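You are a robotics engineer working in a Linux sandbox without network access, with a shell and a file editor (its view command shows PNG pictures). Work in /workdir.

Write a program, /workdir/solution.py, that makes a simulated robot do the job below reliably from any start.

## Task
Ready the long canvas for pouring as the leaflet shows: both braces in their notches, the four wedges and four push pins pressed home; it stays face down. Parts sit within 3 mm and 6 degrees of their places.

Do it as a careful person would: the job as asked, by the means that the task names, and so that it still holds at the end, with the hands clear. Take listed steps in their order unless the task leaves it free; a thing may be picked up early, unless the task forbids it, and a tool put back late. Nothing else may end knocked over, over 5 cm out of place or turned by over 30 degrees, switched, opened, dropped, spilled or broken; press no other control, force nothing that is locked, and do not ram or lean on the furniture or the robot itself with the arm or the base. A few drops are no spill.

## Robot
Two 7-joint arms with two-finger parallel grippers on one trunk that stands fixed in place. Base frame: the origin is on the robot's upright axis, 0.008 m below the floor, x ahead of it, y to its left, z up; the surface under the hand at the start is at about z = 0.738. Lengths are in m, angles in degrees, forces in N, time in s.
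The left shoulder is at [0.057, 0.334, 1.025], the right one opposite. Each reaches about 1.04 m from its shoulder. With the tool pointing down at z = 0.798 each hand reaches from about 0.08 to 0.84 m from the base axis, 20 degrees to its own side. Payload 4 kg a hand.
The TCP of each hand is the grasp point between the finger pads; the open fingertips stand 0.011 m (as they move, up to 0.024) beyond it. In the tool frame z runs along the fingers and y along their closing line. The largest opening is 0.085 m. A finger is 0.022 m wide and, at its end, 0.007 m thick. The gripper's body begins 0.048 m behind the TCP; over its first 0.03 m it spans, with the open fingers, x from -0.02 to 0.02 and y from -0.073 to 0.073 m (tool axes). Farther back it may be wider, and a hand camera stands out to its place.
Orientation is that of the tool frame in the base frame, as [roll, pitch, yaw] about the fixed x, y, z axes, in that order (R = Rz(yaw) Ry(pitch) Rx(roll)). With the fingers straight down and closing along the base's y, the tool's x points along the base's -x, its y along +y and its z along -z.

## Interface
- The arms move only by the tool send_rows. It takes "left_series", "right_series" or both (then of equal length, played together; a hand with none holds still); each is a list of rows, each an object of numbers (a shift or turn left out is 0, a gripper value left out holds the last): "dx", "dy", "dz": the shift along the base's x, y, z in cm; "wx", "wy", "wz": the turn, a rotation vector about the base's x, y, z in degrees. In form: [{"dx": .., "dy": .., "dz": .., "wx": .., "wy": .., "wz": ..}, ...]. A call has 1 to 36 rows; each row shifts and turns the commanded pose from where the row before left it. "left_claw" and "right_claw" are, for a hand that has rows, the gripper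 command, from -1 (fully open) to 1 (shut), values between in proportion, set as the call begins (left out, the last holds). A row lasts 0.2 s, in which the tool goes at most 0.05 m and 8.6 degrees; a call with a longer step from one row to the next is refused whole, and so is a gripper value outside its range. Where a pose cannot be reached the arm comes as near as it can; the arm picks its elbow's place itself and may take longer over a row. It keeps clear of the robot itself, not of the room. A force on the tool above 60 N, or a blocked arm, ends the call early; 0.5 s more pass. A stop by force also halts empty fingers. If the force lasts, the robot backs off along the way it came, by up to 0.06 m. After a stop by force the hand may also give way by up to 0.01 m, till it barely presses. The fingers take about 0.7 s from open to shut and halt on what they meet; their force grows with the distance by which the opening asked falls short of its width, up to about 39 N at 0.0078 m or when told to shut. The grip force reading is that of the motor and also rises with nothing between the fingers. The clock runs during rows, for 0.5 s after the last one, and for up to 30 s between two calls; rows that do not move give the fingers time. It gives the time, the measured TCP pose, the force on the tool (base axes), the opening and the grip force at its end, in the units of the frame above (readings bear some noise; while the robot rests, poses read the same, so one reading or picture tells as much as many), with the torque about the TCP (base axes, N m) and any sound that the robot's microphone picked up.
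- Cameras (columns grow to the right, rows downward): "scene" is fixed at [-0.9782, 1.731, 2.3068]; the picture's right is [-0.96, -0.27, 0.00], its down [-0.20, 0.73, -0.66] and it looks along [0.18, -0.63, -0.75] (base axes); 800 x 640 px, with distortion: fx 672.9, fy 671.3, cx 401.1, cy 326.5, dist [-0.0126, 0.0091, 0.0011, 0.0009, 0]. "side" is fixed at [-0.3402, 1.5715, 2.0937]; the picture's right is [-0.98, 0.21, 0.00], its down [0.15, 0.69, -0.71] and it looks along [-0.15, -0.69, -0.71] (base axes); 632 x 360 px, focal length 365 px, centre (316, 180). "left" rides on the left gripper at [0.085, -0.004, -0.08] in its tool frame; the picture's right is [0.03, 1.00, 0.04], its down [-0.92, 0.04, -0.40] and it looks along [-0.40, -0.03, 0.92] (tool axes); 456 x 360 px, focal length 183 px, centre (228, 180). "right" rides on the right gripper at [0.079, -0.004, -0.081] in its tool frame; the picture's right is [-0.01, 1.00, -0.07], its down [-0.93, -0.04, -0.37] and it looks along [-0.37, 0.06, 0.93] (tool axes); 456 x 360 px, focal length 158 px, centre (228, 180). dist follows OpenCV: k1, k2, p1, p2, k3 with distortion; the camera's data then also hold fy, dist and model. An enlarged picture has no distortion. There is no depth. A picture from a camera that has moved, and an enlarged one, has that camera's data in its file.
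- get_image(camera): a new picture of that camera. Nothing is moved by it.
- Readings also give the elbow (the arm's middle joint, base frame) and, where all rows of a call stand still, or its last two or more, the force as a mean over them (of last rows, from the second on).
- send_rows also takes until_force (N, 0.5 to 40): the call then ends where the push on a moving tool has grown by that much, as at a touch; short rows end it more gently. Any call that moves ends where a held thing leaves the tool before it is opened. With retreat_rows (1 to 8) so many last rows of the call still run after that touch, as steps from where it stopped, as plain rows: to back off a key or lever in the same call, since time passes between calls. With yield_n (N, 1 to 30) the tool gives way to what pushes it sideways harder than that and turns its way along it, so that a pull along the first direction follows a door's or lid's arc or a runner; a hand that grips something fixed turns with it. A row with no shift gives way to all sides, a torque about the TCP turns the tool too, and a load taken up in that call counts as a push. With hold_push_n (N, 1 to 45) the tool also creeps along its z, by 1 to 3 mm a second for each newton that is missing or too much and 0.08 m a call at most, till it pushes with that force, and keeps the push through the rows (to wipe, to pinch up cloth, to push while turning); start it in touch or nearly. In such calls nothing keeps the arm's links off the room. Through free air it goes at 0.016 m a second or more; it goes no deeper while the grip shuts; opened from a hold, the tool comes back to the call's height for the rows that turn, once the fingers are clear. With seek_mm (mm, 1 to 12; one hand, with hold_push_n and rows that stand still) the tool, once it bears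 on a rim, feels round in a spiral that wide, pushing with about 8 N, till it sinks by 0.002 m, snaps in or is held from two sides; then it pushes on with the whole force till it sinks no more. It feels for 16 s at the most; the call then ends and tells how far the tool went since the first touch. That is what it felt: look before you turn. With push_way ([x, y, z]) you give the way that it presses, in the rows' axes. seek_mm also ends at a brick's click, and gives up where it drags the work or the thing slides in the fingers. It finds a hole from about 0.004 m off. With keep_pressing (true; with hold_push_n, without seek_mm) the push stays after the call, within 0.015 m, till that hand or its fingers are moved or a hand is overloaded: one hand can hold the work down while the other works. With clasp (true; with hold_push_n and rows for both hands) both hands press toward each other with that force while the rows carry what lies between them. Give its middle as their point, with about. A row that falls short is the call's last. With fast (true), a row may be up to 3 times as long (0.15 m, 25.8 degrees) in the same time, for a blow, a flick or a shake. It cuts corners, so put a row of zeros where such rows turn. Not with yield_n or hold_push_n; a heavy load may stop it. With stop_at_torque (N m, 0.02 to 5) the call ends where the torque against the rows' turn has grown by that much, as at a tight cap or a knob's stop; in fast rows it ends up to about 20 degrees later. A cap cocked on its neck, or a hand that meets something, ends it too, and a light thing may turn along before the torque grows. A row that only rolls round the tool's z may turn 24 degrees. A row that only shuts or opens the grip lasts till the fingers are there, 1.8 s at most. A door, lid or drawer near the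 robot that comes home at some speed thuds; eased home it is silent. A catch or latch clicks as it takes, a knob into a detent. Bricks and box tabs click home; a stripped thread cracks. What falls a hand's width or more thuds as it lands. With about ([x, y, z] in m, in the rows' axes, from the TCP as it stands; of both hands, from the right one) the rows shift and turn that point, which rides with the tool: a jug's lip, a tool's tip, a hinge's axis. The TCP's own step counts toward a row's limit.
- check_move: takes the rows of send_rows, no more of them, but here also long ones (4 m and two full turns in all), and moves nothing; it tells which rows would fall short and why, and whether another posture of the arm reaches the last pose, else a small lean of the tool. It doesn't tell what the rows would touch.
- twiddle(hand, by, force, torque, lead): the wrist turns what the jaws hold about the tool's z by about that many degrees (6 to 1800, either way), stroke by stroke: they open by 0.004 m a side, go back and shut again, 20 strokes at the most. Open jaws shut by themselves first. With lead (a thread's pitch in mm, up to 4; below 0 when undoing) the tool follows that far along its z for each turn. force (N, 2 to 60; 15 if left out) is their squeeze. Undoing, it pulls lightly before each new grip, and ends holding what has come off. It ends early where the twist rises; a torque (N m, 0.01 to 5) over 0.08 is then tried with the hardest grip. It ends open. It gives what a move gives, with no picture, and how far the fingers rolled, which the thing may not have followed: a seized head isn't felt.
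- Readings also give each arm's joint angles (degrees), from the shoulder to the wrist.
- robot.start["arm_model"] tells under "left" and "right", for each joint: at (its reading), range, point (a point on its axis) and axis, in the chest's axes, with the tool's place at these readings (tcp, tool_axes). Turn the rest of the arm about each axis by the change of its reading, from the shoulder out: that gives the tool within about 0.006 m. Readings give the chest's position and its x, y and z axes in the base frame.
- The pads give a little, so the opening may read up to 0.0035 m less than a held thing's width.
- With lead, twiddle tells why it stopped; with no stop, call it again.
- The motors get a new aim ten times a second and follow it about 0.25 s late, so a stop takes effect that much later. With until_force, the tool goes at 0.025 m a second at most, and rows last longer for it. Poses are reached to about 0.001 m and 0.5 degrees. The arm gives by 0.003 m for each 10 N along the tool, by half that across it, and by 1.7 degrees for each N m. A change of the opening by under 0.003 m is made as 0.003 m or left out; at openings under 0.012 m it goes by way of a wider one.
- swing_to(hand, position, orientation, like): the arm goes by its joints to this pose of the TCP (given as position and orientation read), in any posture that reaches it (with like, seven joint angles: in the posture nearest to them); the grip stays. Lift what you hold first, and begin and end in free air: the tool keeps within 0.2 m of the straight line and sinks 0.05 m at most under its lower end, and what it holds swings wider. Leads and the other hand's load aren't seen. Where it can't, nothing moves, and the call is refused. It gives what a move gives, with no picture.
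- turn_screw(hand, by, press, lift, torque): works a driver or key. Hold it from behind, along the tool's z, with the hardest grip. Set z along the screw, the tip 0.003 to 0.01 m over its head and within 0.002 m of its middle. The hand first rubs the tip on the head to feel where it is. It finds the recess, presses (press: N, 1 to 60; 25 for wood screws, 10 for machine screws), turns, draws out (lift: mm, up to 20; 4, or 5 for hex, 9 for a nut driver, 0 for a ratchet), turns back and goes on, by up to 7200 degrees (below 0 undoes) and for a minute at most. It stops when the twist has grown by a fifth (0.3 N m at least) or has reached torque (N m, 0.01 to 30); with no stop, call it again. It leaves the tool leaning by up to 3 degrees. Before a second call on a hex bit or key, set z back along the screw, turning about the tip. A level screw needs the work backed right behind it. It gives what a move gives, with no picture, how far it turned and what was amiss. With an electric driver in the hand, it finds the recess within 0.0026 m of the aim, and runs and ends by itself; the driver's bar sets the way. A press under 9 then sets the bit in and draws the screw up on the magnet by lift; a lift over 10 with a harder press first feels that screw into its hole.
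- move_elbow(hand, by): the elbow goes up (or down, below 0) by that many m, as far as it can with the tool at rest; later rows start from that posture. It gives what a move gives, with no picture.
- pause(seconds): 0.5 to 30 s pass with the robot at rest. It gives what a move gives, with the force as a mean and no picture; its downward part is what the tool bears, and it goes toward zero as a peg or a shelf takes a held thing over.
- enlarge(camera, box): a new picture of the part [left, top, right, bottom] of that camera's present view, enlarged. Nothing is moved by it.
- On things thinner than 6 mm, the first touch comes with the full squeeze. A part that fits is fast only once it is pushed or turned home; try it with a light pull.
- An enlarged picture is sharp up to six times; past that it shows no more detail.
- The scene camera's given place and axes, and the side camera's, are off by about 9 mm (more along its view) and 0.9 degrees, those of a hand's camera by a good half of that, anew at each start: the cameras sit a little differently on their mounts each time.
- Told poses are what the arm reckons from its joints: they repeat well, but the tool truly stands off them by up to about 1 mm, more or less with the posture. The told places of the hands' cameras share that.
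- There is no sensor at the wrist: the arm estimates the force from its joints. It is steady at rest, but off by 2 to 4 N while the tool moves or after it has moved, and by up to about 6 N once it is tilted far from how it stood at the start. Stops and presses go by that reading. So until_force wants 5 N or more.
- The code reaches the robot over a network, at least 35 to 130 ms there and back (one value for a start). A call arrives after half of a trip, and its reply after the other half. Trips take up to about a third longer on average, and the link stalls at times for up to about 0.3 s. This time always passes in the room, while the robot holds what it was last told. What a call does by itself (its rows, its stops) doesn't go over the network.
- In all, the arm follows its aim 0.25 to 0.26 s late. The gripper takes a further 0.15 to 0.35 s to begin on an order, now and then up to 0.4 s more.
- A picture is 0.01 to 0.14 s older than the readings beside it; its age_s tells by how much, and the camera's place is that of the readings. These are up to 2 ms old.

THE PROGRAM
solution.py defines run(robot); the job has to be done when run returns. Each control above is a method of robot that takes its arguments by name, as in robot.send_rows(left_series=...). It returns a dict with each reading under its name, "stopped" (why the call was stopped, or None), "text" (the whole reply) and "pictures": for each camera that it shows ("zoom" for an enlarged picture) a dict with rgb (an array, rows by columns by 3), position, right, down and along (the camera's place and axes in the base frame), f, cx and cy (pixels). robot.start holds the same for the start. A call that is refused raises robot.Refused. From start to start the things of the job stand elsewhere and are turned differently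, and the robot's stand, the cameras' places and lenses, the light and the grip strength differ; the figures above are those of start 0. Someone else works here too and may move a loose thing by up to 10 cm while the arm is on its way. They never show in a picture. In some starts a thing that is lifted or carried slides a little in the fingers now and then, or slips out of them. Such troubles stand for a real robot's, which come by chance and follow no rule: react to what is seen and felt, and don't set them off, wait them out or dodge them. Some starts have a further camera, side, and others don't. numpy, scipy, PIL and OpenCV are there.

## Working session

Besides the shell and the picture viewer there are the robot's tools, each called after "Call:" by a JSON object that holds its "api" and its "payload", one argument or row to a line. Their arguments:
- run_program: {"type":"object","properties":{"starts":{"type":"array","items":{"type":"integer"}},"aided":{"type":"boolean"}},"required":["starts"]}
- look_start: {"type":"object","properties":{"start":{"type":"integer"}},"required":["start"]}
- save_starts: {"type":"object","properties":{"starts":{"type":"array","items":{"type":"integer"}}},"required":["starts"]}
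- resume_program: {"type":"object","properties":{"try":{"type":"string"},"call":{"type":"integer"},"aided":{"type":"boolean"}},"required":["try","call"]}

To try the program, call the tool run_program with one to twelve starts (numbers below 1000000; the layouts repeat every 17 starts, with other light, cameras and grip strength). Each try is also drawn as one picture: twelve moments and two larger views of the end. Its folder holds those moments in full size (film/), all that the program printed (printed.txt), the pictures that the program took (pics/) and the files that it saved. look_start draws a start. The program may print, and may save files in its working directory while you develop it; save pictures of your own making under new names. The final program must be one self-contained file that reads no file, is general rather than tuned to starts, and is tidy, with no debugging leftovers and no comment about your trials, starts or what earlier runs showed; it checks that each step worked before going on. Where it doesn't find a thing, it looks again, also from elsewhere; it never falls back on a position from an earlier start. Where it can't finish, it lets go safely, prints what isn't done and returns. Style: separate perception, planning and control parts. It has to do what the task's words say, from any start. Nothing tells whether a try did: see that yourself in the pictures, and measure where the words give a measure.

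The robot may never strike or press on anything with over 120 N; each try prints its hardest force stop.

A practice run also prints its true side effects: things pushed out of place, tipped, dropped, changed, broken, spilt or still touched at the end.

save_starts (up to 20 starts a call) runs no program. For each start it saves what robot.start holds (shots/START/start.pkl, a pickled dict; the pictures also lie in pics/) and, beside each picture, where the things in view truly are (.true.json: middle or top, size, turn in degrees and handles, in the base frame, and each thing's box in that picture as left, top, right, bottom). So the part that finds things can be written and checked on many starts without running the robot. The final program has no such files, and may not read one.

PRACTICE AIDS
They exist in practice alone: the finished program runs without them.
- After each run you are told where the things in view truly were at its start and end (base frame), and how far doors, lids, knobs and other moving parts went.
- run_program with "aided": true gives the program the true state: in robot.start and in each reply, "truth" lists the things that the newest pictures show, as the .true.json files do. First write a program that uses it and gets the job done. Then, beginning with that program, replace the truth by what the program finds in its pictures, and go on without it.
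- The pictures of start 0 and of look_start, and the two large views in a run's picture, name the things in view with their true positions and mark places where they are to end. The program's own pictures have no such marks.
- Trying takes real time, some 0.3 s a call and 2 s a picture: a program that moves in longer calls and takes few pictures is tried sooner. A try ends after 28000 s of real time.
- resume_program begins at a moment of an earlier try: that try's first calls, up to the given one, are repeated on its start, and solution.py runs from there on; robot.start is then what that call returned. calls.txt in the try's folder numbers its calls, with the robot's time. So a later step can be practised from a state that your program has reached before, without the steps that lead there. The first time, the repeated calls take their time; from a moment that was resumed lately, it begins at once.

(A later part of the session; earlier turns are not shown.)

```bash
cd /workdir && cat src/e_plan.py src/g_arm.py
```

```text
# ==================================================================================================
# Planning
# ==================================================================================================

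UPPER_ARM, FOREARM = 0.4208, 0.3143
OPEN_SPOTS = [(x, side * y) for side in (-1, 1)  # on the board round the canvas, in the canvas frame
              for x, y in ((0.06, 0.275), (-0.04, 0.275), (-0.14, 0.275), (-0.15, 0.37), (-0.15, 0.1))]


def lean_and_yaw(rotation):
    """Splits the tool's orientation into a yaw about the vertical and a lean (rotation vector)."""
    lean = unit(np.cross(-Z, rotation[:, 2])) * angle_between(-Z, rotation[:, 2])
    return lean, heading(turn(-lean) @ rotation[:, 0])


def tool_rotation(lean, yaw):
    return turn(lean) @ turn(Z, yaw) @ FINGERS_DOWN


def wrist_from(shoulder, tool):
    return tool[:3, 3] - WRIST_TO_TCP * tool[:3, 2] - shoulder


def wrist_angles(shoulder, tool):
    """The forearm's twist, the wrist's bend and the hand's roll at a tool pose, with the elbow up."""
    wrist = wrist_from(shoulder, tool)
    distance, hinge = length(wrist), unit(np.cross(Z, wrist))
    cosine = (distance ** 2 + FOREARM ** 2 - UPPER_ARM ** 2) / (2 * distance * FOREARM)
    forearm = turn(hinge, np.degrees(np.arccos(np.clip(cosine, -1, 1)))) @ unit(wrist)
    knuckle = unit(np.cross(forearm, tool[:3, 2]))
    return (angle_about(forearm, hinge, knuckle), angle_between(forearm, tool[:3, 2]),
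            angle_about(-tool[:3, 2], knuckle, -tool[:3, 1]))


def natural_yaw(shoulder, tool):
    """The tool's yaw, counted so that the last joint is less than half a turn from its middle."""
    about = heading(wrist_from(shoulder, tool)) + wrist_angles(shoulder, tool)[2]
    return about + wrapped(lean_and_yaw(tool[:3, :3])[1] - about)


def strain(shoulder, tool):
    """How awkward a tool pose is: 0 is easy, infinity is out of reach."""
    wrist = wrist_from(shoulder, tool)
    at_trunk = wrist[0] < 0.15 and wrist[1] * shoulder[1] < 0
    if at_trunk or not 0.29 < length(wrist) < 0.722 or length(wrist[:2]) < 0.2:
        return np.inf
    twist, bend, roll = np.abs(wrist_angles(shoulder, tool))
    excess = np.maximum(0, [(length(wrist) - 0.68) / 0.042, (twist - 60) / 40, (25 - bend) / 11,
                            (bend - 98) / 10, (roll - 100) / 55])
    return excess.sum() if excess.max() < 1 else np.inf


def viewpoints(arm, target, distance, obstacles, swings=(0 * Z,), rolls=(0, 60, -60), pitch=6):
    """Tool poses, one a swing, that put the camera as nearly over the target as the arm allows."""
    outward = turn(Z, heading(target - arm.shoulder))
    for lean, roll in sorted(itertools.product(range(-30, 55, 5), rolls),
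                             key=lambda choice: abs(choice[0]) + abs(choice[1]) / 10):
        upright = turn(Z, roll) @ turn(Y, -pitch) @ FINGERS_DOWN
        hand = make_pose(distance * Z - upright @ arm.mount[:3, 3], upright)
        tools = [make_pose(target, turn(swing) @ outward @ turn(Y, -lean)) @ hand for swing in swings]
        if all(strain(arm.shoulder, tool) < 0.8 and clearance(apply(tool, hand_points(0)), obstacles) > 0.015
               for tool in tools):
            return tools
    return []


def path(shoulder, start, goal, start_yaw, pace):
    """Evenly spaced tool poses up to the goal, bent outward where the wrist would pass too near the shoulder.

    start_yaw tells how far round the hand is wound at the start.
    """
    start_lean, goal_lean = lean_and_yaw(start[:3, :3])[0], lean_and_yaw(goal[:3, :3])[0]
    shift, spin = goal[:3, 3] - start[:3, 3], natural_yaw(shoulder, goal) - start_yaw
    count = int(max(length(shift) / pace, (abs(spin) + length(goal_lean - start_lean)) / 7.5)) + 1
    poses = [start]
    for share in np.arange(1, count + 1) / count:
        pose = make_pose(start[:3, 3] + share * shift,
                         tool_rotation(start_lean + share * (goal_lean - start_lean), start_yaw + share * spin))
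        wrist = wrist_from(shoulder, pose)
        lack = np.sqrt(max(0.18 ** 2, 0.27 ** 2 - wrist[2] ** 2)) - length(wrist[:2])
        pose = shifted(pose, max(0, lack) * unit(wrist * (1, 1, 0)))
        pieces = int(length((pose - poses[-1])[:3, 3]) / 0.045) + 1
        poses += [blend(poses[-1], pose, (piece + 1) / pieces) for piece in range(pieces)]
    return poses[1:]


def route(shoulder, start, goal, points, canvas):
    """Waypoints up to the goal on which the points (tool frame) keep clear of the leaflet."""
    def drawn_back(pose):
        return shifted(pose, -canvas.pose[:3, 0] * max(0, canvas.local(pose[:3, 3])[0] + 0.03))

    def room(stops):
        poses = [pose for a, b in zip([start] + stops, stops)
                 for pose in path(shoulder, a, b, natural_yaw(shoulder, a), 0.04)]
        return min(clearance(apply(pose, points), [canvas.leaflet_zone()], 0.015) for pose in poses)

    detours = ([], [drawn_back(start)], [drawn_back(goal)], [drawn_back(start), drawn_back(goal)])
    return max((stops + [goal] for stops in detours if all(strain(shoulder, stop) < 3 for stop in stops)),
               key=room)


# ---- grips and transfers -------------------------------------------------------------------------


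@dataclass(frozen=True, eq=False)
class Grip:
    """A way to hold a part."""
    pose: np.ndarray  # of the tool, in the part's frame
    width: float      # of the part between the pads
    opening: float    # with which the fingers come and go
    cost: float


@functools.cache
def seating_grips(kind, scale):
    """The grips with which a kind of part can be put into its seat."""
    def grip(yaw, lean, offset, depth, width, room, cost):
        rotation = turn(Z, yaw) @ turn(Y, -lean) @ FINGERS_DOWN
        tips = turn(Z, yaw) @ (offset, 0, -depth * scale)
        pose = make_pose(tips - fingertip(width) * rotation[:, 2], rotation)
        return Grip(pose, width * scale, width * scale + 2 * room, cost + (lean / 15) ** 2 / 2)

    found = []
    for lean in range(-40 if kind is PIN else -30, 31, 10):
        corner = 0.011 * np.sin(np.radians(abs(lean)))
        if kind is BRACE:
            found += [grip(0, lean, offset, depth - corner, 0.0235, room, abs(offset) / 0.03 + shallow + tight)
                      for offset in np.arange(-3, 4) * 0.015
                      for depth, shallow in ((0.0125, 0), (0.008, 1.5))
                      for room, tight in ((0.009, 0), (0.0035, 0.8))]
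        elif kind is WEDGE:
            found += [grip(0, lean, 0, 0.0105 - corner / 2, 0.0061, 0.007, 0),
                      grip(90, lean, 0, 0.0105 - corner, 0.0217, 0.006, 2)]
        else:
            found += [grip(0, lean, 0, 0.014 - corner / 2, 0.0221, 0.007, 0)]
    if kind is WEDGE:  # with a corner of the pads only, for one that lies flat
        found += [grip(90, -30, 0.0093, 0.0105, 0.0217, 0.006, 2.5)]
    return found


def top_grips(part):
    """Grips from above on a part, however it lies."""
    own = part.at(np.eye(4))
    points, down = own.points - own.middle, -part.pose[2, :3]
    offsets = (0, -0.03, 0.03) if part.kind is BRACE else (-0.005, 0.005)
    found = []
    for closing in np.r_[np.eye(3), -np.eye(3)]:
        if abs(closing @ down) > 0.7 or np.ptp(points @ closing) > 0.04:
            continue
        inward = unit(down - (down @ closing) * closing)
        axes = np.c_[np.cross(closing, inward), closing, inward]
        for offset, lean, room, sparing in itertools.product(offsets, (0, -15, 15), (0.007, 0.003), (0, 0.005)):
            near = (points @ axes)[np.abs(points @ axes[:, 0] - offset) < 0.011]
            depth = min(near[:, 2].max() - 0.0015, near[:, 2].min() + 0.019) - sparing
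            if depth > min(0, near[:, 2].min() + 0.008):
                width = np.ptp(near[near[:, 2] < depth, 1])
                rotation = axes @ turn(Y, lean)
                tips = (offset, (near[:, 1].min() + near[:, 1].max()) / 2, depth - 0.003 * bool(lean))
                pose = make_pose(own.middle + axes @ tips - fingertip(width) * rotation[:, 2], rotation)
                cost = 3 * abs(closing @ down) + abs(closing[2]) + bool(lean) + (0.007 - room + sparing) / 0.005
                found.append(Grip(pose, width, np.ptp(near[:, 1]) + 2 * room, cost))
    return found


def twins(part):
    """The poses that leave the part looking the same."""
    return [part.pose @ make_pose(rotation=turn(Z, yaw))
            for yaw in range(0, 360, 30 if part.kind is PIN else 180)]


def way_out(tool):
    """The steepest direction in which the open fingers can leave a part."""
    return unit(Z - tool[2, 1] * tool[:3, 1])


def best_hold(arm, poses, grip, obstacles):
    """The cost and the tool pose of the easiest way to have that grip on a part at one of the poses."""
    shoulder, best = arm.shoulder, (np.inf, None)
    for tool in (pose @ grip.pose for pose in poses):
        if tool[2, 2] < -0.35:
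            cost = (max(strain(shoulder, tool), strain(shoulder, shifted(tool, 0.07 * Z)))
                    + abs(wrist_angles(shoulder, tool)[2]) / 300 + 2 * abs(tool[2, 1])
                    + 0.7 * sum(alike(tool, pose) for pose in arm.failed_poses))
            if cost < best[0]:
                room = clearance(apply(tool, hand_points(round(grip.opening, 3))), obstacles, 0.003)
                cost += (0.003 - room) / 0.001
                if room > 0.0005 and cost < best[0]:
                    best = cost, tool
    return best


@dataclass
class Transfer:
    """One arm takes a part, with the tool at a pose, and brings it to its goal."""
    cost: float
    arm: object
    part: Part
    grip: Grip
    take: np.ndarray
    goal: Part
    relay: bool = False  # whether the goal is only a stop on the way to a seat


def plan_transfer(arms, part, goal, obstacles, grips=None, limit=12):
    """The easiest transfer, or None. Of the arms, the first is preferred."""
    best, short = None, 0.003 * Z  # the last bit of the way is felt, and the hand may stop short of it
    starts, ends = twins(part), [shifted(pose, short) for pose in twins(goal)]
    grips = seating_grips(part.kind, part.scale) if grips is None else grips
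    for grip, (rank, arm) in itertools.product(sorted(grips, key=lambda grip: grip.cost), enumerate(arms)):
        cost = grip.cost + 1.5 * rank
        if cost < limit:
            taking, take = best_hold(arm, starts, grip, obstacles)
            if cost + taking < limit:
                putting, put = best_hold(arm, ends, grip, obstacles)
                if cost + taking + putting < limit:
                    limit = cost + taking + putting
                    best = Transfer(limit, arm, part, grip, take,
                                    goal.at(shifted(put, -short) @ inverse(grip.pose)))
    return best


def on_board(part, rotation, spot, canvas):
    """The part with that rotation, touching the board at a spot of the canvas frame."""
    turned = part.at(make_pose(rotation=rotation))
    foot = np.r_[turned.middle[:2], turned.points[:, 2].min()]
    return part.at(shifted(turned.pose, canvas.point((*spot, -CANVAS_DEPTH)) - foot))


def plan_relay(arms, scene, part, goal):
    """A transfer that lays the part on the open board so that it can go to its goal from there, or None.

    A part that stands on the wrong face is put down tipped, and topples onto the right one.
    """
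    obstacles, rotation = scene.obstacles(part), part.pose[:3, :3]
    grips = [grip for grip in top_grips(part)
             if any(best_hold(arm, twins(part), grip, obstacles)[0] < np.inf for arm in arms)]
    if not grips:
        return None
    up = rotation @ part.kind.lying[2]
    askew = turn(unit(np.cross(Z, up)) @ rotation, max(0, angle_between(Z, up) - 48))
    rests = []
    for spot, yaw in itertools.product(OPEN_SPOTS, range(0, 360, 15)):
        rest = on_board(part, scene.canvas.pose[:3, :3] @ turn(Z, yaw) @ part.kind.lying, spot, scene.canvas)
        if clearance(rest.points + 0.009 * Z, obstacles) > 0.008:
            onward = plan_transfer(arms, rest, goal, obstacles, limit=min([10] + [cost for cost, _ in rests]) + 1)
            if onward:
                rests.append((onward.cost, on_board(part, rest.pose[:3, :3] @ askew, spot, scene.canvas)))
    best = None
    for cost, rest in sorted(rests, key=lambda rest: rest[0])[:12]:
        relay = plan_transfer(arms, part, rest, obstacles, grips, best.cost - cost if best else 10)
        if relay:
            best = replace(relay, cost=relay.cost + cost, relay=True)
    return best


def plan_way(arms, scene, part, goal):
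    """The first transfer on the part's way to its goal, or None."""
    return plan_transfer(arms, part, goal, scene.obstacles(part)) or plan_relay(arms, scene, part, goal)


def plan_next(arms, scene, kind):
    """Shares the loose parts out among the open seats; returns the next pair and its transfer.

    A part that lies on the canvas goes first. Far seats come before near ones, which are easier to
    reach with a part that has to be picked up lying.
    """
    parts, seats = scene.loose_of(kind), scene.open_seats(kind)
    ways = {(part, seat): plan_way(arms, scene, part, scene.canvas.seated(kind, seat))
            for part in parts for seat in seats}
    costs = {pair: way.cost + 10 * way.relay if way else 50 + 50 * pair[1][0] for pair, way in ways.items()}
    pairs = min((list(zip(parts, order)) for order in itertools.permutations(seats)),
                key=lambda pairs: sum(map(costs.get, pairs)))
    part, seat = min(pairs, key=lambda pair: (
        not scene.canvas.covers(pair[0].middle), ways[pair] is None, -pair[1][0], costs[pair]))
    return part, seat, ways[part, seat]


def fingertips_on(arm, part, obstacles):
    """The tool pose that sets the shut fingertips on the middle of the part's top, or None."""
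    top = np.r_[part.middle[:2], part.middle[2] + min(np.ptp(part.points[:, 2]) / 2, 0.0115)]
    tops = twins(part if part.upright else Part(PIN, make_pose(top), 1))
    for lean in (0, 10, -10, 20, -20, 28, -28):
        tips = make_pose(rotation=turn(Y, lean) @ FINGERS_DOWN) @ make_pose(-fingertip(0) * Z)
        cost, tool = best_hold(arm, tops, Grip(tips, 0, 0, 0), obstacles)
        if cost < 4:
            return tool
    return None


def plan_drag(arms, scene, part, goal):
    """A short slide that brings a hemmed-in part to where it can be gripped, or None."""
    others = replace(scene, loose=[other for other in scene.loose if other is not part])
    obstacles = others.obstacles()
    body = part.points + 0.005 * Z
    foot = np.r_[part.middle[:2], part.points[:, 2].min() - 0.003] + np.c_[0.01 * circle(4), np.zeros(4)]
    room = min(clearance(body, obstacles) - 0.0005, 0.001)
    slides = []
    for distance, way in itertools.product((0.02, 0.04, 0.08, 0.12), circle(12)):
        if any(cost < 100 * distance - 2 for cost, _ in slides):
            break
        slide = distance * scene.canvas.pose[:3, :2] @ way
        if (all(clearance(body + step, obstacles) > room for step in np.linspace(slide, 0, 10, endpoint=False))
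                and all(clearance(point[None] + slide, obstacles) < 0.001 for point in foot)):
            transfer = plan_way(arms, others, part.at(shifted(part.pose, slide)), goal)
            if transfer:
                slides.append((transfer.cost + 10 * (transfer.relay + distance), slide))
    return min(slides, key=lambda slide: slide[0])[1] if slides else None


def entry_offsets(canvas, kind, seat):
    """Where to try a part's way in, one try after the other; a wedge keeps to the notch's bevelled wall."""
    outward, left = np.sign(seat[0] or 1) * canvas.pose[:3, 0], canvas.pose[:3, 1]
    tries = {BRACE: [(0, 0), (0, 1.5), (0, -1.5), (0, 3), (0, -3)],
             WEDGE: [(0.6, 0), (2, 0), (-0.8, 0), (1, 2), (1, -2), (3.4, 0), (-2.2, 0)],
             PIN: [(0, 0), (2.5, 0), (-2.5, 0), (0, 2.5), (0, -2.5), (0, 0)]}[kind]
    return [(a * outward + b * left) / 1000 for a, b in tries]


def parked(shoulder):
    return make_pose(shoulder + (0.24, np.sign(shoulder[1]) * 0.19, 0.07), FINGERS_DOWN)


def overlook(arm, scene):
    """A tool pose high over the canvas."""
    return (viewpoints(arm, scene.canvas.pose[:3, 3], 0.36, scene.obstacles()) + [parked(arm.shoulder)])[0]


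def search_rounds(canvas, last_seen):
    """Spots to look at for parts, round by round, each round with the slant of its views."""
    def grid(xs, ys):
        return [canvas.point((x, y, -CANVAS_DEPTH)) for y in ys for x in xs]

    if last_seen is not None:
        x, y, _ = canvas.local(last_seen)
        yield grid([x], [y]), 0 * Z
    yield grid((-0.1, 0.08), (0.44, 0.22, 0, -0.22, -0.44)), 0 * Z
    yield grid((-0.15, 0.02, 0.2), (-0.58, -0.34, -0.11, 0.11, 0.34, 0.58)), 15 * canvas.pose[:3, 0]


# ==================================================================================================
# Control
# ==================================================================================================

TOUCH_FORCE = 6.0
PUSH_FORCES = {BRACE: 10.0, WEDGE: 25.0, PIN: 50.0}  # the most that a held part is pushed with
MOUTHS = {BRACE: 0.01, WEDGE: 0.01, PIN: 0.0135}  # how proud a part may stand in the mouth of its seat
PRESS_FORCE = 50.0  # the most that the shut fingertips press with
SHUT = 0.004  # the opening at which the fingers hide least of the picture
MOST_STEPS, MOST_SETBACKS = 24, 8  # for one seat
MOST_ROUNDS = 2  # through the whole leaflet


class Setback(Exception):
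    """A step didn't work out; the job looks again and tries anew."""


class FellShort(Setback):
    """The arm didn't reach a pose."""


class Arm:
    """One arm with its gripper and camera."""

    def __init__(self, robot, side):
        self.robot, self.side = robot, side
        self.reading = robot.start
        self.shoulder = np.add(robot.start["chest position"], robot.start["arm_model"][side]["point"][1])
        self.aim = self.pose
        self.whole_picture = robot.get_image(camera=side)["pictures"][side]
        self.mount = inverse(self.pose) @ camera_pose(self.whole_picture)
        self.correction = np.eye(4)
        self.calibrated = False
        self.free_force = self.force  # what the force read before the last touch
        self.heard_snap = False
        self.failed_poses = []  # at which handling went wrong; plans shun them

    @property
    def pose(self):
        rotation = Rotation.from_euler("xyz", self.reading[f"{self.side}_orientation"], degrees=True)
        return make_pose(self.reading[f"{self.side}_position"], rotation.as_matrix())

    @property
    def force(self):
        return np.array(self.reading[f"{self.side}_contact_force"])

    @property
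    def opening(self):
        return self.reading[f"{self.side}_gripper_width"]

    @property
    def wound_up(self):
        """Whether the shoulder has flipped over, which takes its joints toward their stops."""
        return np.abs(self.reading[f"{self.side}_joint angles"])[[0, 2, 4]].max() > 125

    def unwind(self):
        self.reading = self.robot.swing_to(
            hand=self.side, position=self.reading[f"{self.side}_position"],
            orientation=self.reading[f"{self.side}_orientation"], like=[0, 20, 0, 90, 0, 70, 0])
        self.aim = self.pose

    def path_to(self, goal, pace):
        """The way from the commanded pose to the goal that keeps the last joint off its stops."""
        forearm = wrist_from(self.reading[f"{self.side}_elbow"], self.pose)
        roll = self.reading[f"{self.side}_joint angles"][6] * (1 if self.side == "right" else -1)
        now = heading(forearm) + roll
        return path(self.shoulder, self.aim, goal, now + wrapped(lean_and_yaw(self.aim[:3, :3])[1] - now), pace)

    def follow(self, poses, opening=None, **options):
        """Runs through the poses; tells whether the call was stopped on the way."""
        if opening is not None:
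            options[f"{self.side}_claw"] = float(np.clip(1 - 2 * opening / FULL_OPENING, -1, 1))
        for first in range(0, len(poses), 36):
            rows = []
            for pose in poses[first:first + 36]:
                step = np.r_[100 * (pose[:3, 3] - self.aim[:3, 3]),
                             rotation_vector(pose[:3, :3] @ self.aim[:3, :3].T)]
                rows.append(dict(zip(("dx", "dy", "dz", "wx", "wy", "wz"), step.tolist())))
                self.aim = pose
            self.reading = self.robot.send_rows(**{f"{self.side}_series": rows}, **options)
            self.heard_snap |= "snap" in self.reading["text"]
            if self.reading["stopped"] or "out of reach" in self.reading["text"]:
                self.aim = self.pose
                return True
        return False

    def move(self, goal, pace=0.04, opening=None):
        """A move through free air that ends at rest."""
        for _ in range(2):
            if not self.follow(self.path_to(goal, pace) + [goal] * 2, opening):
                self.aim = blend(self.aim, self.pose, 0.35)  # keeps the sum of the rows from straying
                return
            if self.reading["stopped"]:
                raise Setback(f"the {self.side} arm {self.reading['stopped']}")
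            self.reading = self.robot.move_elbow(hand=self.side, by=0.2)
            self.aim = self.pose
        raise FellShort(f"the {self.side} arm fell short of a pose")

    def settle(self, goal):
        """A slow move that makes up for what the arm falls short of the goal."""
        for _ in range(5):
            self.move(goal, pace=0.008)
            if length((goal - self.pose)[:2, 3]) < 0.0006:
                break

    def lower(self, to_height, along=Z):
        """Goes down till it touches something; tells whether it did."""
        self.free_force, self.heard_snap = self.force, False
        goal = shifted(self.aim, (to_height - self.pose[2, 3]) * along / along[2])
        return self.follow(self.path_to(goal, 0.002), until_force=TOUCH_FORCE)

    def set_fingers(self, opening):
        self.follow([self.aim] * 6, opening)

    def push_down(self, most):
        """After a touch, pushes ever harder till a snap or that force, then eases off.

        The arm springs outward and tips under a load, so the aim is led against that.
        """
        start = self.pose
        outward = (start[:3, 3] - self.shoulder) * (1, 1, 0)
        step = 0.0045 * (length(outward) * Z + 0.25 * outward)
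        for _ in range(30):
            force, drift = self.force - self.free_force, self.pose[:3, 3] - start[:3, 3]
            if self.heard_snap or force[2] > most or length(drift) > 0.014:
                break
            tipped = rotation_vector(self.pose[:3, :3] @ start[:3, :3].T)
            aim = make_pose(self.aim[:3, 3] - step + (0.00012 * force - 0.6 * drift) * (1, 1, 0),
                            turn(-0.6 * tipped) @ self.aim[:3, :3])
            if self.follow([aim]):
                break
        self.follow(self.path_to(self.pose, 0.006))

    def look(self, target=None, span=None):
        """A view from where the hand is: whole, or enlarged to show the span round the target."""
        if target is None:
            picture = self.robot.get_image(camera=self.side)["pictures"][self.side]
        else:
            whole = self.outlook()
            full = np.array(whole.free.shape[::-1])
            size = full * np.clip(span / whole.pixel_size(target) / full[1], 1 / 6, 1)
            corner = np.clip(whole.project(target) - size / 2, 0, full - size)
            box = np.r_[corner, corner + size].round().astype(int).tolist()
            picture = self.robot.enlarge(camera=self.side, box=box)["pictures"]["zoom"]
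        return View(picture, self.mount, self.correction, self.opening)

    def outlook(self):
        """The geometry of the camera's present view, without a new picture."""
        camera = self.pose @ self.mount
        placed = dict(zip(("right", "down", "along", "position"), camera[:3].T))
        return View({**self.whole_picture, **placed}, self.mount, self.correction, self.opening)
```

```bash
cd /workdir && cat src/h_job.py; cat spy.py; cat mk.sh; cat st.py
```

```text
class Job:
    """Works through the leaflet, one arm at a time."""

    def __init__(self, robot):
        self.troubles = Setback, robot.Refused
        self.arms = [Arm(robot, "right"), Arm(robot, "left")]  # the one at work comes first
        self.scene = None
        self.canvas_known = False  # whether the arm at work has measured it since it was last touched
        self.seen_by = {}          # loose part -> the arm that measured it
        self.last_seen = None      # about where a part went out of sight
        self.held = None           # the part in the hand, in the tool frame
        self.taken_from = None

    @property
    def arm(self):
        return self.arms[0]

    # ---- getting about ---------------------------------------------------------------------------

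    def load_points(self):
        return hand_points(SHUT) if self.held is None else np.r_[hand_points(SHUT), self.held.points]

    def raised(self, tool):
        """The tool pose, lifted till hand and load pass over everything on the board."""
        lowest = apply(tool, self.load_points())[:, 2].min()
        return shifted(tool, max(0, self.scene.canvas.pose[2, 3] + 0.04 - lowest) * Z)

    def rise(self):
        goal = self.raised(self.arm.aim)
        if goal[2, 3] > self.arm.aim[2, 3] + 0.005:
            self.arm.move(goal, pace=0.008)

    def follow_route(self, goal, opening):
        for stop in route(self.arm.shoulder, self.arm.aim, goal, self.load_points(), self.scene.canvas):
            self.arm.move(stop, *((0.025, None) if self.held else (0.04, opening)))

    def travel(self, goal, opening=SHUT):
        """Goes over the work to the goal. An empty arm that winds up on the way unwinds at its side."""
        self.rise()
        try:
            self.follow_route(goal, opening)
        except FellShort:
            if self.held or not self.arm.wound_up:
                raise
        if self.arm.wound_up and not self.held:
            with contextlib.suppress(*self.troubles):
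                self.follow_route(parked(self.arm.shoulder), SHUT)
                self.arm.unwind()
            self.follow_route(goal, opening)

    def change_arms(self):
        self.travel(parked(self.arm.shoulder))
        self.arms.reverse()
        self.canvas_known = False

    # ---- looking at the canvas -------------------------------------------------------------------

    def views_of(self, target, distance, span, swings=(0 * Z,)):
        views = []
        for tool in viewpoints(self.arm, target, distance, self.scene.obstacles(), swings):
            with contextlib.suppress(FellShort):
                self.travel(tool)
                views.append(self.arm.look(target, span))
        return views

    def sight_rings(self, numbers, within):
        """Sightings of those rings from where the hand is."""
        sightings = []
        for number in numbers:
            ring = self.scene.canvas.rings()[number]
            if self.arm.outlook().sees(ring):
                view = self.arm.look(ring, 2 * within + 0.04)
                pixel = find_ring(view, ring, within)
                if pixel is not None:
                    sightings.append((view, number, pixel))
        return sightings

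    def visit_rings(self, numbers, within, distance, **stance):
        """Sightings of those rings from over their middle."""
        middle = self.scene.canvas.rings()[numbers].mean(0)
        for tool in viewpoints(self.arm, middle, distance, self.scene.obstacles(), **stance):
            self.travel(tool)
        return self.sight_rings(numbers, within)

    def find_canvas(self):
        self.arms[1].move(parked(self.arms[1].shoulder), opening=SHUT)
        for ahead, left in ((0.36, 0.11), (0.46, 0), (0.36, -0.15), (0.4, 0.3)):
            try:
                self.arm.move(make_pose(self.arm.shoulder + (ahead, left, 0.055), FINGERS_DOWN), opening=SHUT)
                canvas = spot_canvas(self.arm.look())
                if canvas is not None:
                    self.scene = Scene(canvas, [], [])
                    return self.calibrate((50, 50, 5, 20, 6))
            except self.troubles as trouble:
                print(f"{trouble}; looking again")
        raise Setback("the canvas wasn't found")

    def calibrate(self, doubt):
        """Measures the canvas from several sides, and with it how the camera sits on the hand."""
        arm, scene, guess = self.arm, self.scene, self.scene.canvas
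        rings = list(np.argsort(np.abs(length(guess.rings() - arm.shoulder) - 0.55)))
        stances = [(rings, 0.28, 80, 22), (rings, 0.28, -80, 22), (rings, 0.22, 0, 6)]
        stances += [([ring], 0.16, roll, 6) for ring in rings[:2] for roll in (90, 0, -90)]
        sightings = self.sight_rings(rings, 0.03)
        for numbers, distance, roll, pitch in stances + [(None, 0, 0, 0)]:
            scene.canvas, arm.correction, misses = fit_canvas(sightings, guess, np.eye(4),
                                                              doubt + (4, 4, 6, 0.6, 0.6, 0.6))
            if numbers:
                sightings += self.visit_rings(numbers, 0.1 * distance, distance, rolls=[roll], pitch=pitch)
        if np.sum(misses < 0.0012) < 7:
            scene.canvas = guess
            raise Setback("the canvas's corner holes weren't made out")
        arm.calibrated = True

    def check_canvas(self):
        """Measures the canvas anew if it was touched, since it has play between its cleats."""
        scene = self.scene
        if not self.arm.calibrated:
            self.calibrate((3, 3, 0.5, 1, 0.2))
        rings = [PIN.seats.index(seat) for seat in scene.open_seats(PIN)]
        for within, distance in ((0.008, 0.18), (0.04, 0.25)):
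            if not self.canvas_known:
                sightings = [seen for ring in rings for seen in self.visit_rings([ring], within, distance)]
                canvas, _, misses = fit_canvas(sightings, scene.canvas, self.arm.correction, (9, 9, 1, 0.01, 0.1))
                if np.sum(misses < 0.0015) >= min(2, len(rings)):
                    scene.canvas, self.canvas_known = canvas, True
        if not self.canvas_known:
            raise Setback("the canvas's corner holes weren't made out")

    # ---- looking at parts ------------------------------------------------------------------------

    def close_views(self, part, slant=1.0, crosswise=False):
        """Close pictures of a part from two sides."""
        if part.kind is BRACE:
            distance, span, swing = 0.28, 0.23, 12 * part.pose[:3, 0]
        else:
            distance, span, swing = 0.19, 0.09, 17 * unit((part.middle - self.arm.shoulder) * (1, 1, 0))
        swing = slant * (np.cross(Z, swing) if crosswise else swing)
        return self.views_of(part.middle, distance, span, (swing, -swing))

    def add_loose(self, rough):
        """Takes a close look at what may be a part, and a closer one if it doesn't stand as usual."""
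        scene, views = self.scene, self.close_views(rough)
        least, clear = (0.73, 0.82) if rough.kind is BRACE else (0.55, 0.68)
        part = views and measure_loose(views, rough, scene.canvas, scene.solids())
        if part and part.score > 0.6 * least and not (part.upright and part.score > clear):
            part = measure_fallen(views + self.close_views(part, 1.2, crosswise=True), part, scene.solids())
        if part and part.score > least and not overlaps(part, scene.parts(), 0.002):
            scene.loose.append(part)
            self.seen_by[part] = self.arm

    def gather(self, needed):
        """Searches ever more widely till no part of the needed kind is missing."""
        scene = self.scene
        for spots, swing in search_rounds(scene.canvas, self.last_seen):
            if len(spots) > 1 and self.arm.side != "right":
                self.change_arms()
            views = [view for spot in spots for view in self.views_of(spot, 0.36, 0.39, [swing])]
            for kind in filter(scene.missing, KINDS[::-1]):
                for rough in candidates(views, scene, kind, self.last_seen)[:scene.missing(kind) + 4]:
                    if scene.missing(kind) and not overlaps(rough, scene.loose):
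                        self.add_loose(rough)
            self.last_seen = None
            if not scene.missing(needed):
                break

    def forget(self, part):
        self.scene.loose.remove(part)
        self.last_seen = part.middle

    def still_holds(self):
        if self.held and self.arm.opening < 0.002:
            self.last_seen, self.held = apply(self.arm.pose, self.held.middle), None
        return self.held is not None

    def check_held(self):
        """Looks how the part sits in the fingers."""
        part = self.held.at(self.arm.pose @ self.held.pose)
        target = apply(self.arm.pose, (0.05, 0, 0.02)) if part.kind is BRACE else part.middle
        part = measure_held(self.arm.look(target, 0.15 if part.kind is BRACE else 0.06), part)
        self.held = part.at(inverse(self.arm.pose) @ part.pose)

    # ---- handling --------------------------------------------------------------------------------

    def approach(self, part, tool, opening):
        """Comes to rest over a loose part and makes sure that it is still there."""
        self.travel(self.raised(shifted(tool, 0.022 * way_out(tool))), opening)
        view = self.arm.look(part.middle, 0.2 if part.kind is BRACE else 0.07)
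        self.forget(part)
        seen = measure_again(view, part, self.scene.solids())
        if seen is None:
            raise Setback(f"the {part.kind.name} is no longer where it was")
        if part.upright:
            part, tool = seen, seen.pose @ inverse(part.pose) @ tool
        self.arm.settle(shifted(tool, 0.022 * way_out(tool)))
        return part, tool

    def take(self, transfer):
        """Grips a loose part and lifts it. Beside a low one the fingertips first feel for the ground."""
        arm, grip = self.arm, transfer.grip
        part, tool = self.approach(transfer.part, transfer.take, grip.opening)
        gap = apply(tool, np.vstack(hand_hulls(grip.opening)))[:, 2].min() - part.points[:, 2].min()
        low = part.kind is not BRACE and gap < 0.004
        if arm.lower(tool[2, 3] - 0.012 * low, way_out(tool)):
            if arm.pose[2, 3] > tool[2, 3] + 0.004:
                raise Setback(f"the fingers met something on their way to the {part.kind.name}")
            if low:
                tool[2, 3] = arm.pose[2, 3] + gap
        if low:
            arm.move(shifted(tool, min(0, 0.0013 - gap) * Z))
        arm.set_fingers(0)
        if abs(arm.opening - grip.width) > (0.0055 if transfer.relay else 0.003) or arm.opening < 0.002:
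            arm.set_fingers(max(grip.opening, arm.opening + 0.008))
            raise Setback(f"the fingers didn't close on the {part.kind.name}")
        slip = (inverse(arm.pose) @ tool)[:3, 3] * (1, 0, 1)
        self.held, self.taken_from = part.at(shifted(inverse(grip.pose), slip)), part.at(tool @ inverse(grip.pose))
        self.rise()

    def set_down(self, goal, aside=0 * Z):
        """Lowers the held part toward the goal till it touches."""
        tool = goal.pose @ inverse(self.held.pose)
        over_cloth = -0.05 * tool[:3, 0] * (1, 1, 0) * (goal.kind is BRACE)  # a plain ground for its end
        self.travel(self.raised(shifted(tool, over_cloth)))
        self.check_held()
        tool = shifted(goal.pose @ inverse(self.held.pose), aside)
        self.arm.settle(shifted(tool, 0.022 * Z))
        self.canvas_known = False
        self.arm.lower(tool[2, 3] - 0.01)
        if not self.still_holds():
            raise Setback(f"the {goal.kind.name} slipped out of the fingers")

    def let_go(self, opening):
        arm = self.arm
        arm.set_fingers(opening)
        self.last_seen, self.held = apply(arm.pose, self.held.middle), None
        arm.move(shifted(arm.aim, 0.02 * way_out(arm.aim)), pace=0.008)
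        self.rise()

    def insert(self, goal, seat):
        """Feels for the held part's way into its seat and pushes it in."""
        def proud():
            return (self.arm.pose @ self.held.pose - goal.pose)[2, 3]

        depth = self.scene.canvas.pose[2, 3] - goal.points[:, 2].min()
        for aside in entry_offsets(self.scene.canvas, goal.kind, seat):
            self.set_down(goal, aside)
            if proud() < MOUTHS[goal.kind]:
                self.arm.push_down(PUSH_FORCES[goal.kind])
                if self.arm.heard_snap or proud() < 0.55 * depth:
                    return
        raise Setback(f"the {goal.kind.name} didn't go in")

    def press(self, goal, obstacles):
        """Presses a part in its seat with the shut fingertips; tells whether it is home then."""
        arm, tool = self.arm, fingertips_on(self.arm, goal, obstacles)
        if tool is None:
            return False
        self.travel(self.raised(tool), opening=0)
        arm.settle(shifted(tool, 0.016 * Z))
        if not arm.lower(tool[2, 3] - 0.006):
            return False
        arm.push_down(PRESS_FORCE)
        return arm.heard_snap or abs(apply(arm.pose, hand_points(0))[:, 2].min() - goal.pose[2, 3]) < 0.003

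    def seen_in_seat(self, kind, seat):
        goal = self.scene.canvas.seated(kind, seat)
        views = self.close_views(goal)
        return measure_seated(views, goal, self.scene.solids((kind, seat))) if views else None

    def is_home(self, kind, seat):
        """Whether the part just put in is home.

        A wedge or pin has to snap in, and is pressed again unless it was heard to and is seen to stand straight.
        """
        scene, snapped = self.scene, self.arm.heard_snap
        if kind is BRACE:
            self.check_canvas()
            return self.seen_in_seat(kind, seat) is not None
        seen = self.seen_in_seat(kind, seat)
        if (seen or snapped) and not (seen and snapped and seen.tilt < 2.5):
            pressed = self.press(scene.canvas.seated(kind, seat), scene.obstacles((kind, seat)))
            snapped |= pressed and self.arm.heard_snap
        return snapped

    def fill(self, seat, transfer):
        kind = transfer.part.kind
        self.take(transfer)
        self.insert(transfer.goal, seat)
        self.scene.filled.append((kind, seat))
        self.let_go(transfer.grip.opening)
        if not self.is_home(kind, seat):
            self.scene.filled.remove((kind, seat))
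            raise Setback(f"the {kind.name} isn't in its place")
        self.last_seen = None

    def lay_out(self, transfer):
        self.take(transfer)
        self.set_down(transfer.goal)
        self.let_go(transfer.grip.opening)

    def carry_out(self, transfer, seat):
        try:
            if transfer.relay:
                self.lay_out(transfer)
            else:
                self.fill(seat, transfer)
        except self.troubles:
            self.arm.failed_poses += [transfer.take, transfer.goal.pose @ transfer.grip.pose]
            raise

    def drag(self, part, goal):
        """Slides a part that can't be gripped over the ground, under the shut fingertips."""
        arm = self.arm
        slide = plan_drag(self.arms, self.scene, part, goal)
        tool = fingertips_on(arm, part, self.scene.obstacles(part))
        if slide is None or tool is None:
            self.forget(part)
            if slide is not None:
                self.change_arms()
            raise Setback(f"the {part.kind.name} can't be gripped where it lies")
        part, tool = self.approach(part, tool, 0)
        self.canvas_known = False
        if arm.lower(tool[2, 3] - 0.01):
            arm.move(shifted(arm.aim, -0.002 * Z))
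            arm.move(shifted(arm.aim, slide), pace=0.0025)
        self.last_seen = part.middle + slide

    def empty_hand(self):
        """Puts a part that is still held back where it came from, or else down where the hand is."""
        try:
            if self.still_holds():
                self.set_down(self.taken_from)
        except self.troubles:
            self.arm.lower(self.arm.pose[2, 3] - 0.12 * self.still_holds())
        if self.still_holds():
            self.let_go(self.arm.opening + 0.01)

    # ---- the job ---------------------------------------------------------------------------------

    def advance(self, kind):
        """One step toward having all parts of that kind in their seats."""
        scene = self.scene
        self.empty_hand()
        self.check_canvas()
        if scene.missing(kind) and (self.last_seen is not None or not scene.loose_of(kind)):
            self.gather(kind)
            self.check_canvas()
        if not scene.loose_of(kind):
            raise Setback(f"a {kind.name} wasn't found")
        part, seat, transfer = plan_next(self.arms, scene, kind)
        if transfer is None:
            self.drag(part, scene.canvas.seated(kind, seat))
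        elif transfer.arm is not self.arm:
            self.change_arms()
        elif self.seen_by[part] is not self.arm:
            self.forget(part)
            self.add_loose(part)
        else:
            self.carry_out(transfer, seat)

    def fill_one(self, kind):
        """Goes on till one more seat of that kind is filled."""
        before, setbacks = len(self.scene.filled), 0
        for _ in range(MOST_STEPS):
            try:
                self.advance(kind)
            except self.troubles as trouble:
                print(f"Setback: {trouble}")
                self.arm.aim = self.arm.pose
                setbacks += 1
            if len(self.scene.filled) > before:
                return
            if setbacks == MOST_SETBACKS:
                break
        raise Setback(f"no way was found to seat another {kind.name}")

    def review(self):
        """A look over the whole canvas. A seat whose part is neither seen nor felt counts as open again."""
        scene = self.scene
        self.travel(overlook(self.arm, scene))
        view = self.arm.look(scene.canvas.pose[:3, 3], 0.42)
        for filled in list(scene.filled):
            goal = scene.canvas.seated(*filled)
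            if not (measure_again(view, goal, scene.solids(filled)) or self.seen_in_seat(*filled)
                    or self.press(goal, scene.obstacles(filled))):
                scene.filled.remove(filled)

    def work(self):
        self.find_canvas()
        for _ in range(MOST_ROUNDS):
            for kind in KINDS:
                while self.scene.open_seats(kind):
                    self.fill_one(kind)
            self.review()
            if not self.undone():
                break

    def clear_hands(self):
        if self.scene is not None:
            self.empty_hand()
            self.travel(overlook(self.arm, self.scene))

    def undone(self):
        counts = {kind: len(self.scene.open_seats(kind) if self.scene else kind.seats) for kind in KINDS}
        return [f"{count} {kind.name}(s)" for kind, count in counts.items() if count]


def run(robot):
    job = Job(robot)
    for stage in (job.work, job.clear_hands):
        try:
            stage()
        except job.troubles as trouble:
            print(f"Stopped: {trouble}")
    print(f"Not in place: {', '.join(job.undone())}" if job.undone() else "The canvas is ready for pouring.")


# ---------------------------------------------------------------- development logging
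import pickle, time, traceback
_run = run
_print = print
def run(robot):
    G = globals(); log = []; st = dict(n=0, truth=[]); out = open('log.txt', 'w')
    np.set_printoptions(precision=4, suppress=True, linewidth=200, legacy='1.25')
    def say(*a): _print('[%d]' % st['n'], *a, file=out, flush=True)
    def both(*a): say('!!', *a); _print(st['n'], *[str(x)[:90] for x in a])
    G['print'] = both
    class Spy:
        start = robot.start; Refused = robot.Refused
        def __getattr__(s, name):
            def f(**k):
                r = getattr(robot, name)(**k); st['n'] += 1
                if name in ('enlarge', 'get_image'):
                    st['truth'] = [t for t in r.get('truth', []) if t['name'] in ('canvas brace', 'canvas wedge', 'giant push pin', 'long blank canvas')]
                    log.append(dict(fn='truth', n=st['n'], truth=st['truth']))
                else:
                    sd = 'left' if 'left_series' in k or k.get('hand') == 'left' else 'right'
                    heard = [l for l in r['text'].split('\n') if 'heard' in l or 'out of reach' in l]
                    say('  .', r['time_s'], sd[0], r[sd + '_position'], r[sd + '_orientation'], 'F', r[sd + '_contact_force'], 'w', r[sd + '_gripper_width'], 'q', np.round(r[sd + '_joint angles']).astype(int), (r['stopped'] or '')[:140], *heard)
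                return r
            return f
    def pk(o):
        if isinstance(o, View): return ('view', dict(n=o.n, focal=o.focal, centre=o.centre, told=o.told, pose=o.pose, tool=o.tool, opening=o.opening))
        if isinstance(o, Part): return ('part', o.kind.name, o.pose, o.scale, o.score, o.sight)
        if isinstance(o, Kind): return ('kind', o.name)
        if isinstance(o, Canvas): return ('canvas', o.pose, o.scale)
        if isinstance(o, Box): return ('box', o.pose, o.half)
        if isinstance(o, Scene): return ('scene', pk(o.canvas), pk(o.loose), [(k.name, s) for k, s in o.filled])
        if isinstance(o, (list, tuple)): return [pk(x) for x in o]
        return o
    def show(o):
        if isinstance(o, Part):
            T = [t for t in st['truth'] if o.kind.name in t['name']]; s = ''
            c = apply(o.pose, (0, 0, o.shape[-1, 0, 2] / 2))
            if T:
                t = min(T, key=lambda t: length(c - t['centre'])); s = ' err %s tyaw %s ttilt %s' % (((c - t['centre']) * 1000).round(1), t['yaw'], t['tilt'])
            return '<%s %s yaw %.1f tilt %.1f s %.2f%s>' % (o.kind.name, c, heading(o.pose[:, 0]), angle_between(Z, o.pose[:3, 2]), o.score, s)
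        if isinstance(o, Canvas): return '<canvas %s %.2f %.4f %s>' % (o.pose[:3, 3], heading(o.pose[:, 0]), o.scale, [(t['centre'][:2], t['foot_top_z'][1]) for t in st['truth'] if 'blank' in t['name']])
        if isinstance(o, Transfer): return '<%s cost %.1f grip %s lean %d w %.4f/%.4f>' % (o.arm.side, o.cost, o.grip.pose[:3, 3], round(angle_between(-Z, o.grip.pose[:3, 2])), o.grip.width, o.grip.opening)
        if isinstance(o, (list, tuple)): return '(' + ' '.join(show(x) for x in o[:8]) + ')'
        if isinstance(o, np.ndarray): return str(o[:3, 3]) if o.shape == (4, 4) else str(o)
        if isinstance(o, float): return '%.4f' % o
        return getattr(o, 'side', getattr(o, 'name', str(o)[:30]))
    def wrap(name, keep):
        f = G[name]
        def g(*a, **k):
            r = f(*a, **k); say(name, show(r))
            if keep: log.append(dict(fn=name, n=st['n'], args=pk(a), out=pk(r), truth=st['truth']))
            return r
        G[name] = g
    for name in list(G):
        if name.startswith('measure_') or name in ('candidates', 'fit_canvas'): wrap(name, True)
        if name in ('plan_next', 'plan_drag', 'sits_well'): wrap(name, False)
    look = Arm.look
    def look2(s, *a, **k): v = look(s, *a, **k); v.n = st['n']; return v
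    Arm.look = look2
    def trace(cls, name):
        f = getattr(cls, name)
        def g(s, *a, **k):
            say('>', name); r = f(s, *a, **k)
            if r is not None: say('<', name, show(r))
            return r
        setattr(cls, name, g)
    for name in ('take', 'set_down', 'let_go', 'insert', 'drag', 'press', 'calibrate', 'lay_out', 'is_home', 'change_arms'):
        if hasattr(Job, name): trace(Job, name)
    trace(Arm, 'push_down')
    t0 = time.process_time()
    try: (G.get('devrun') or _run)(Spy())
    except Exception: both(traceback.format_exc()[-80:]); say(traceback.format_exc())
    pickle.dump(log, open('log.pkl', 'wb')); say('cpu', time.process_time() - t0)
#!/bin/bash
# mk.sh [drops seed]
cat src/*.py spy.py > solution.py
if [ -n "$1" ]; then cat drop.py >> solution.py; echo "DROPS=($1); SEED=${2:-0}" >> solution.py; fi
python3 -c "import solution"
import sys,glob,re
for d in sorted(glob.glob('runs/'+sys.argv[1]+'*')):
    t=open(d+'/log.txt').read(); s=''
    for l in t.split('\n'):
        for k,c in (('> take',' T'),('> set_down','s'),('> push_down','p'),('snap','*'),('> press',' PRESS'),('> drag',' DRAG'),('> lay_out',' LAY'),('> change_arms',' ARM'),('is_home False',' NOTHOME'),('!! Setback',' !')):
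            if k in l: s+=c
    sc=[float(x) for x in re.findall(r'measure_seated <[^>]* s ([\d.]+)',t)]
    print(d[5:],s,'| min seated',min(sc or [0]),'cpu',re.findall(r'cpu (\d+)',t))
    import pickle
    T=[e for e in pickle.load(open(d+'/log.pkl','rb')) if e['fn']=='truth'][-1]['truth']
    if T: print('    tilts',[t['tilt'] for t in T if 'blank' not in t['name']], end='')
    r=t.split('is_home')[-1]; print('    review',re.findall(r'measure_again (?:<[^>]* s )?([\d.]+|None)',r))
```

```bash
cd /workdir && ./mk.sh && awk 'length>120{print FILENAME": "FNR}' src/*.py; tail -3 solution.py
```

```text
    try: (G.get('devrun') or _run)(Spy())
    except Exception: both(traceback.format_exc()[-80:]); say(traceback.format_exc())
    pickle.dump(log, open('log.pkl', 'wb')); say('cpu', time.process_time() - t0)
```

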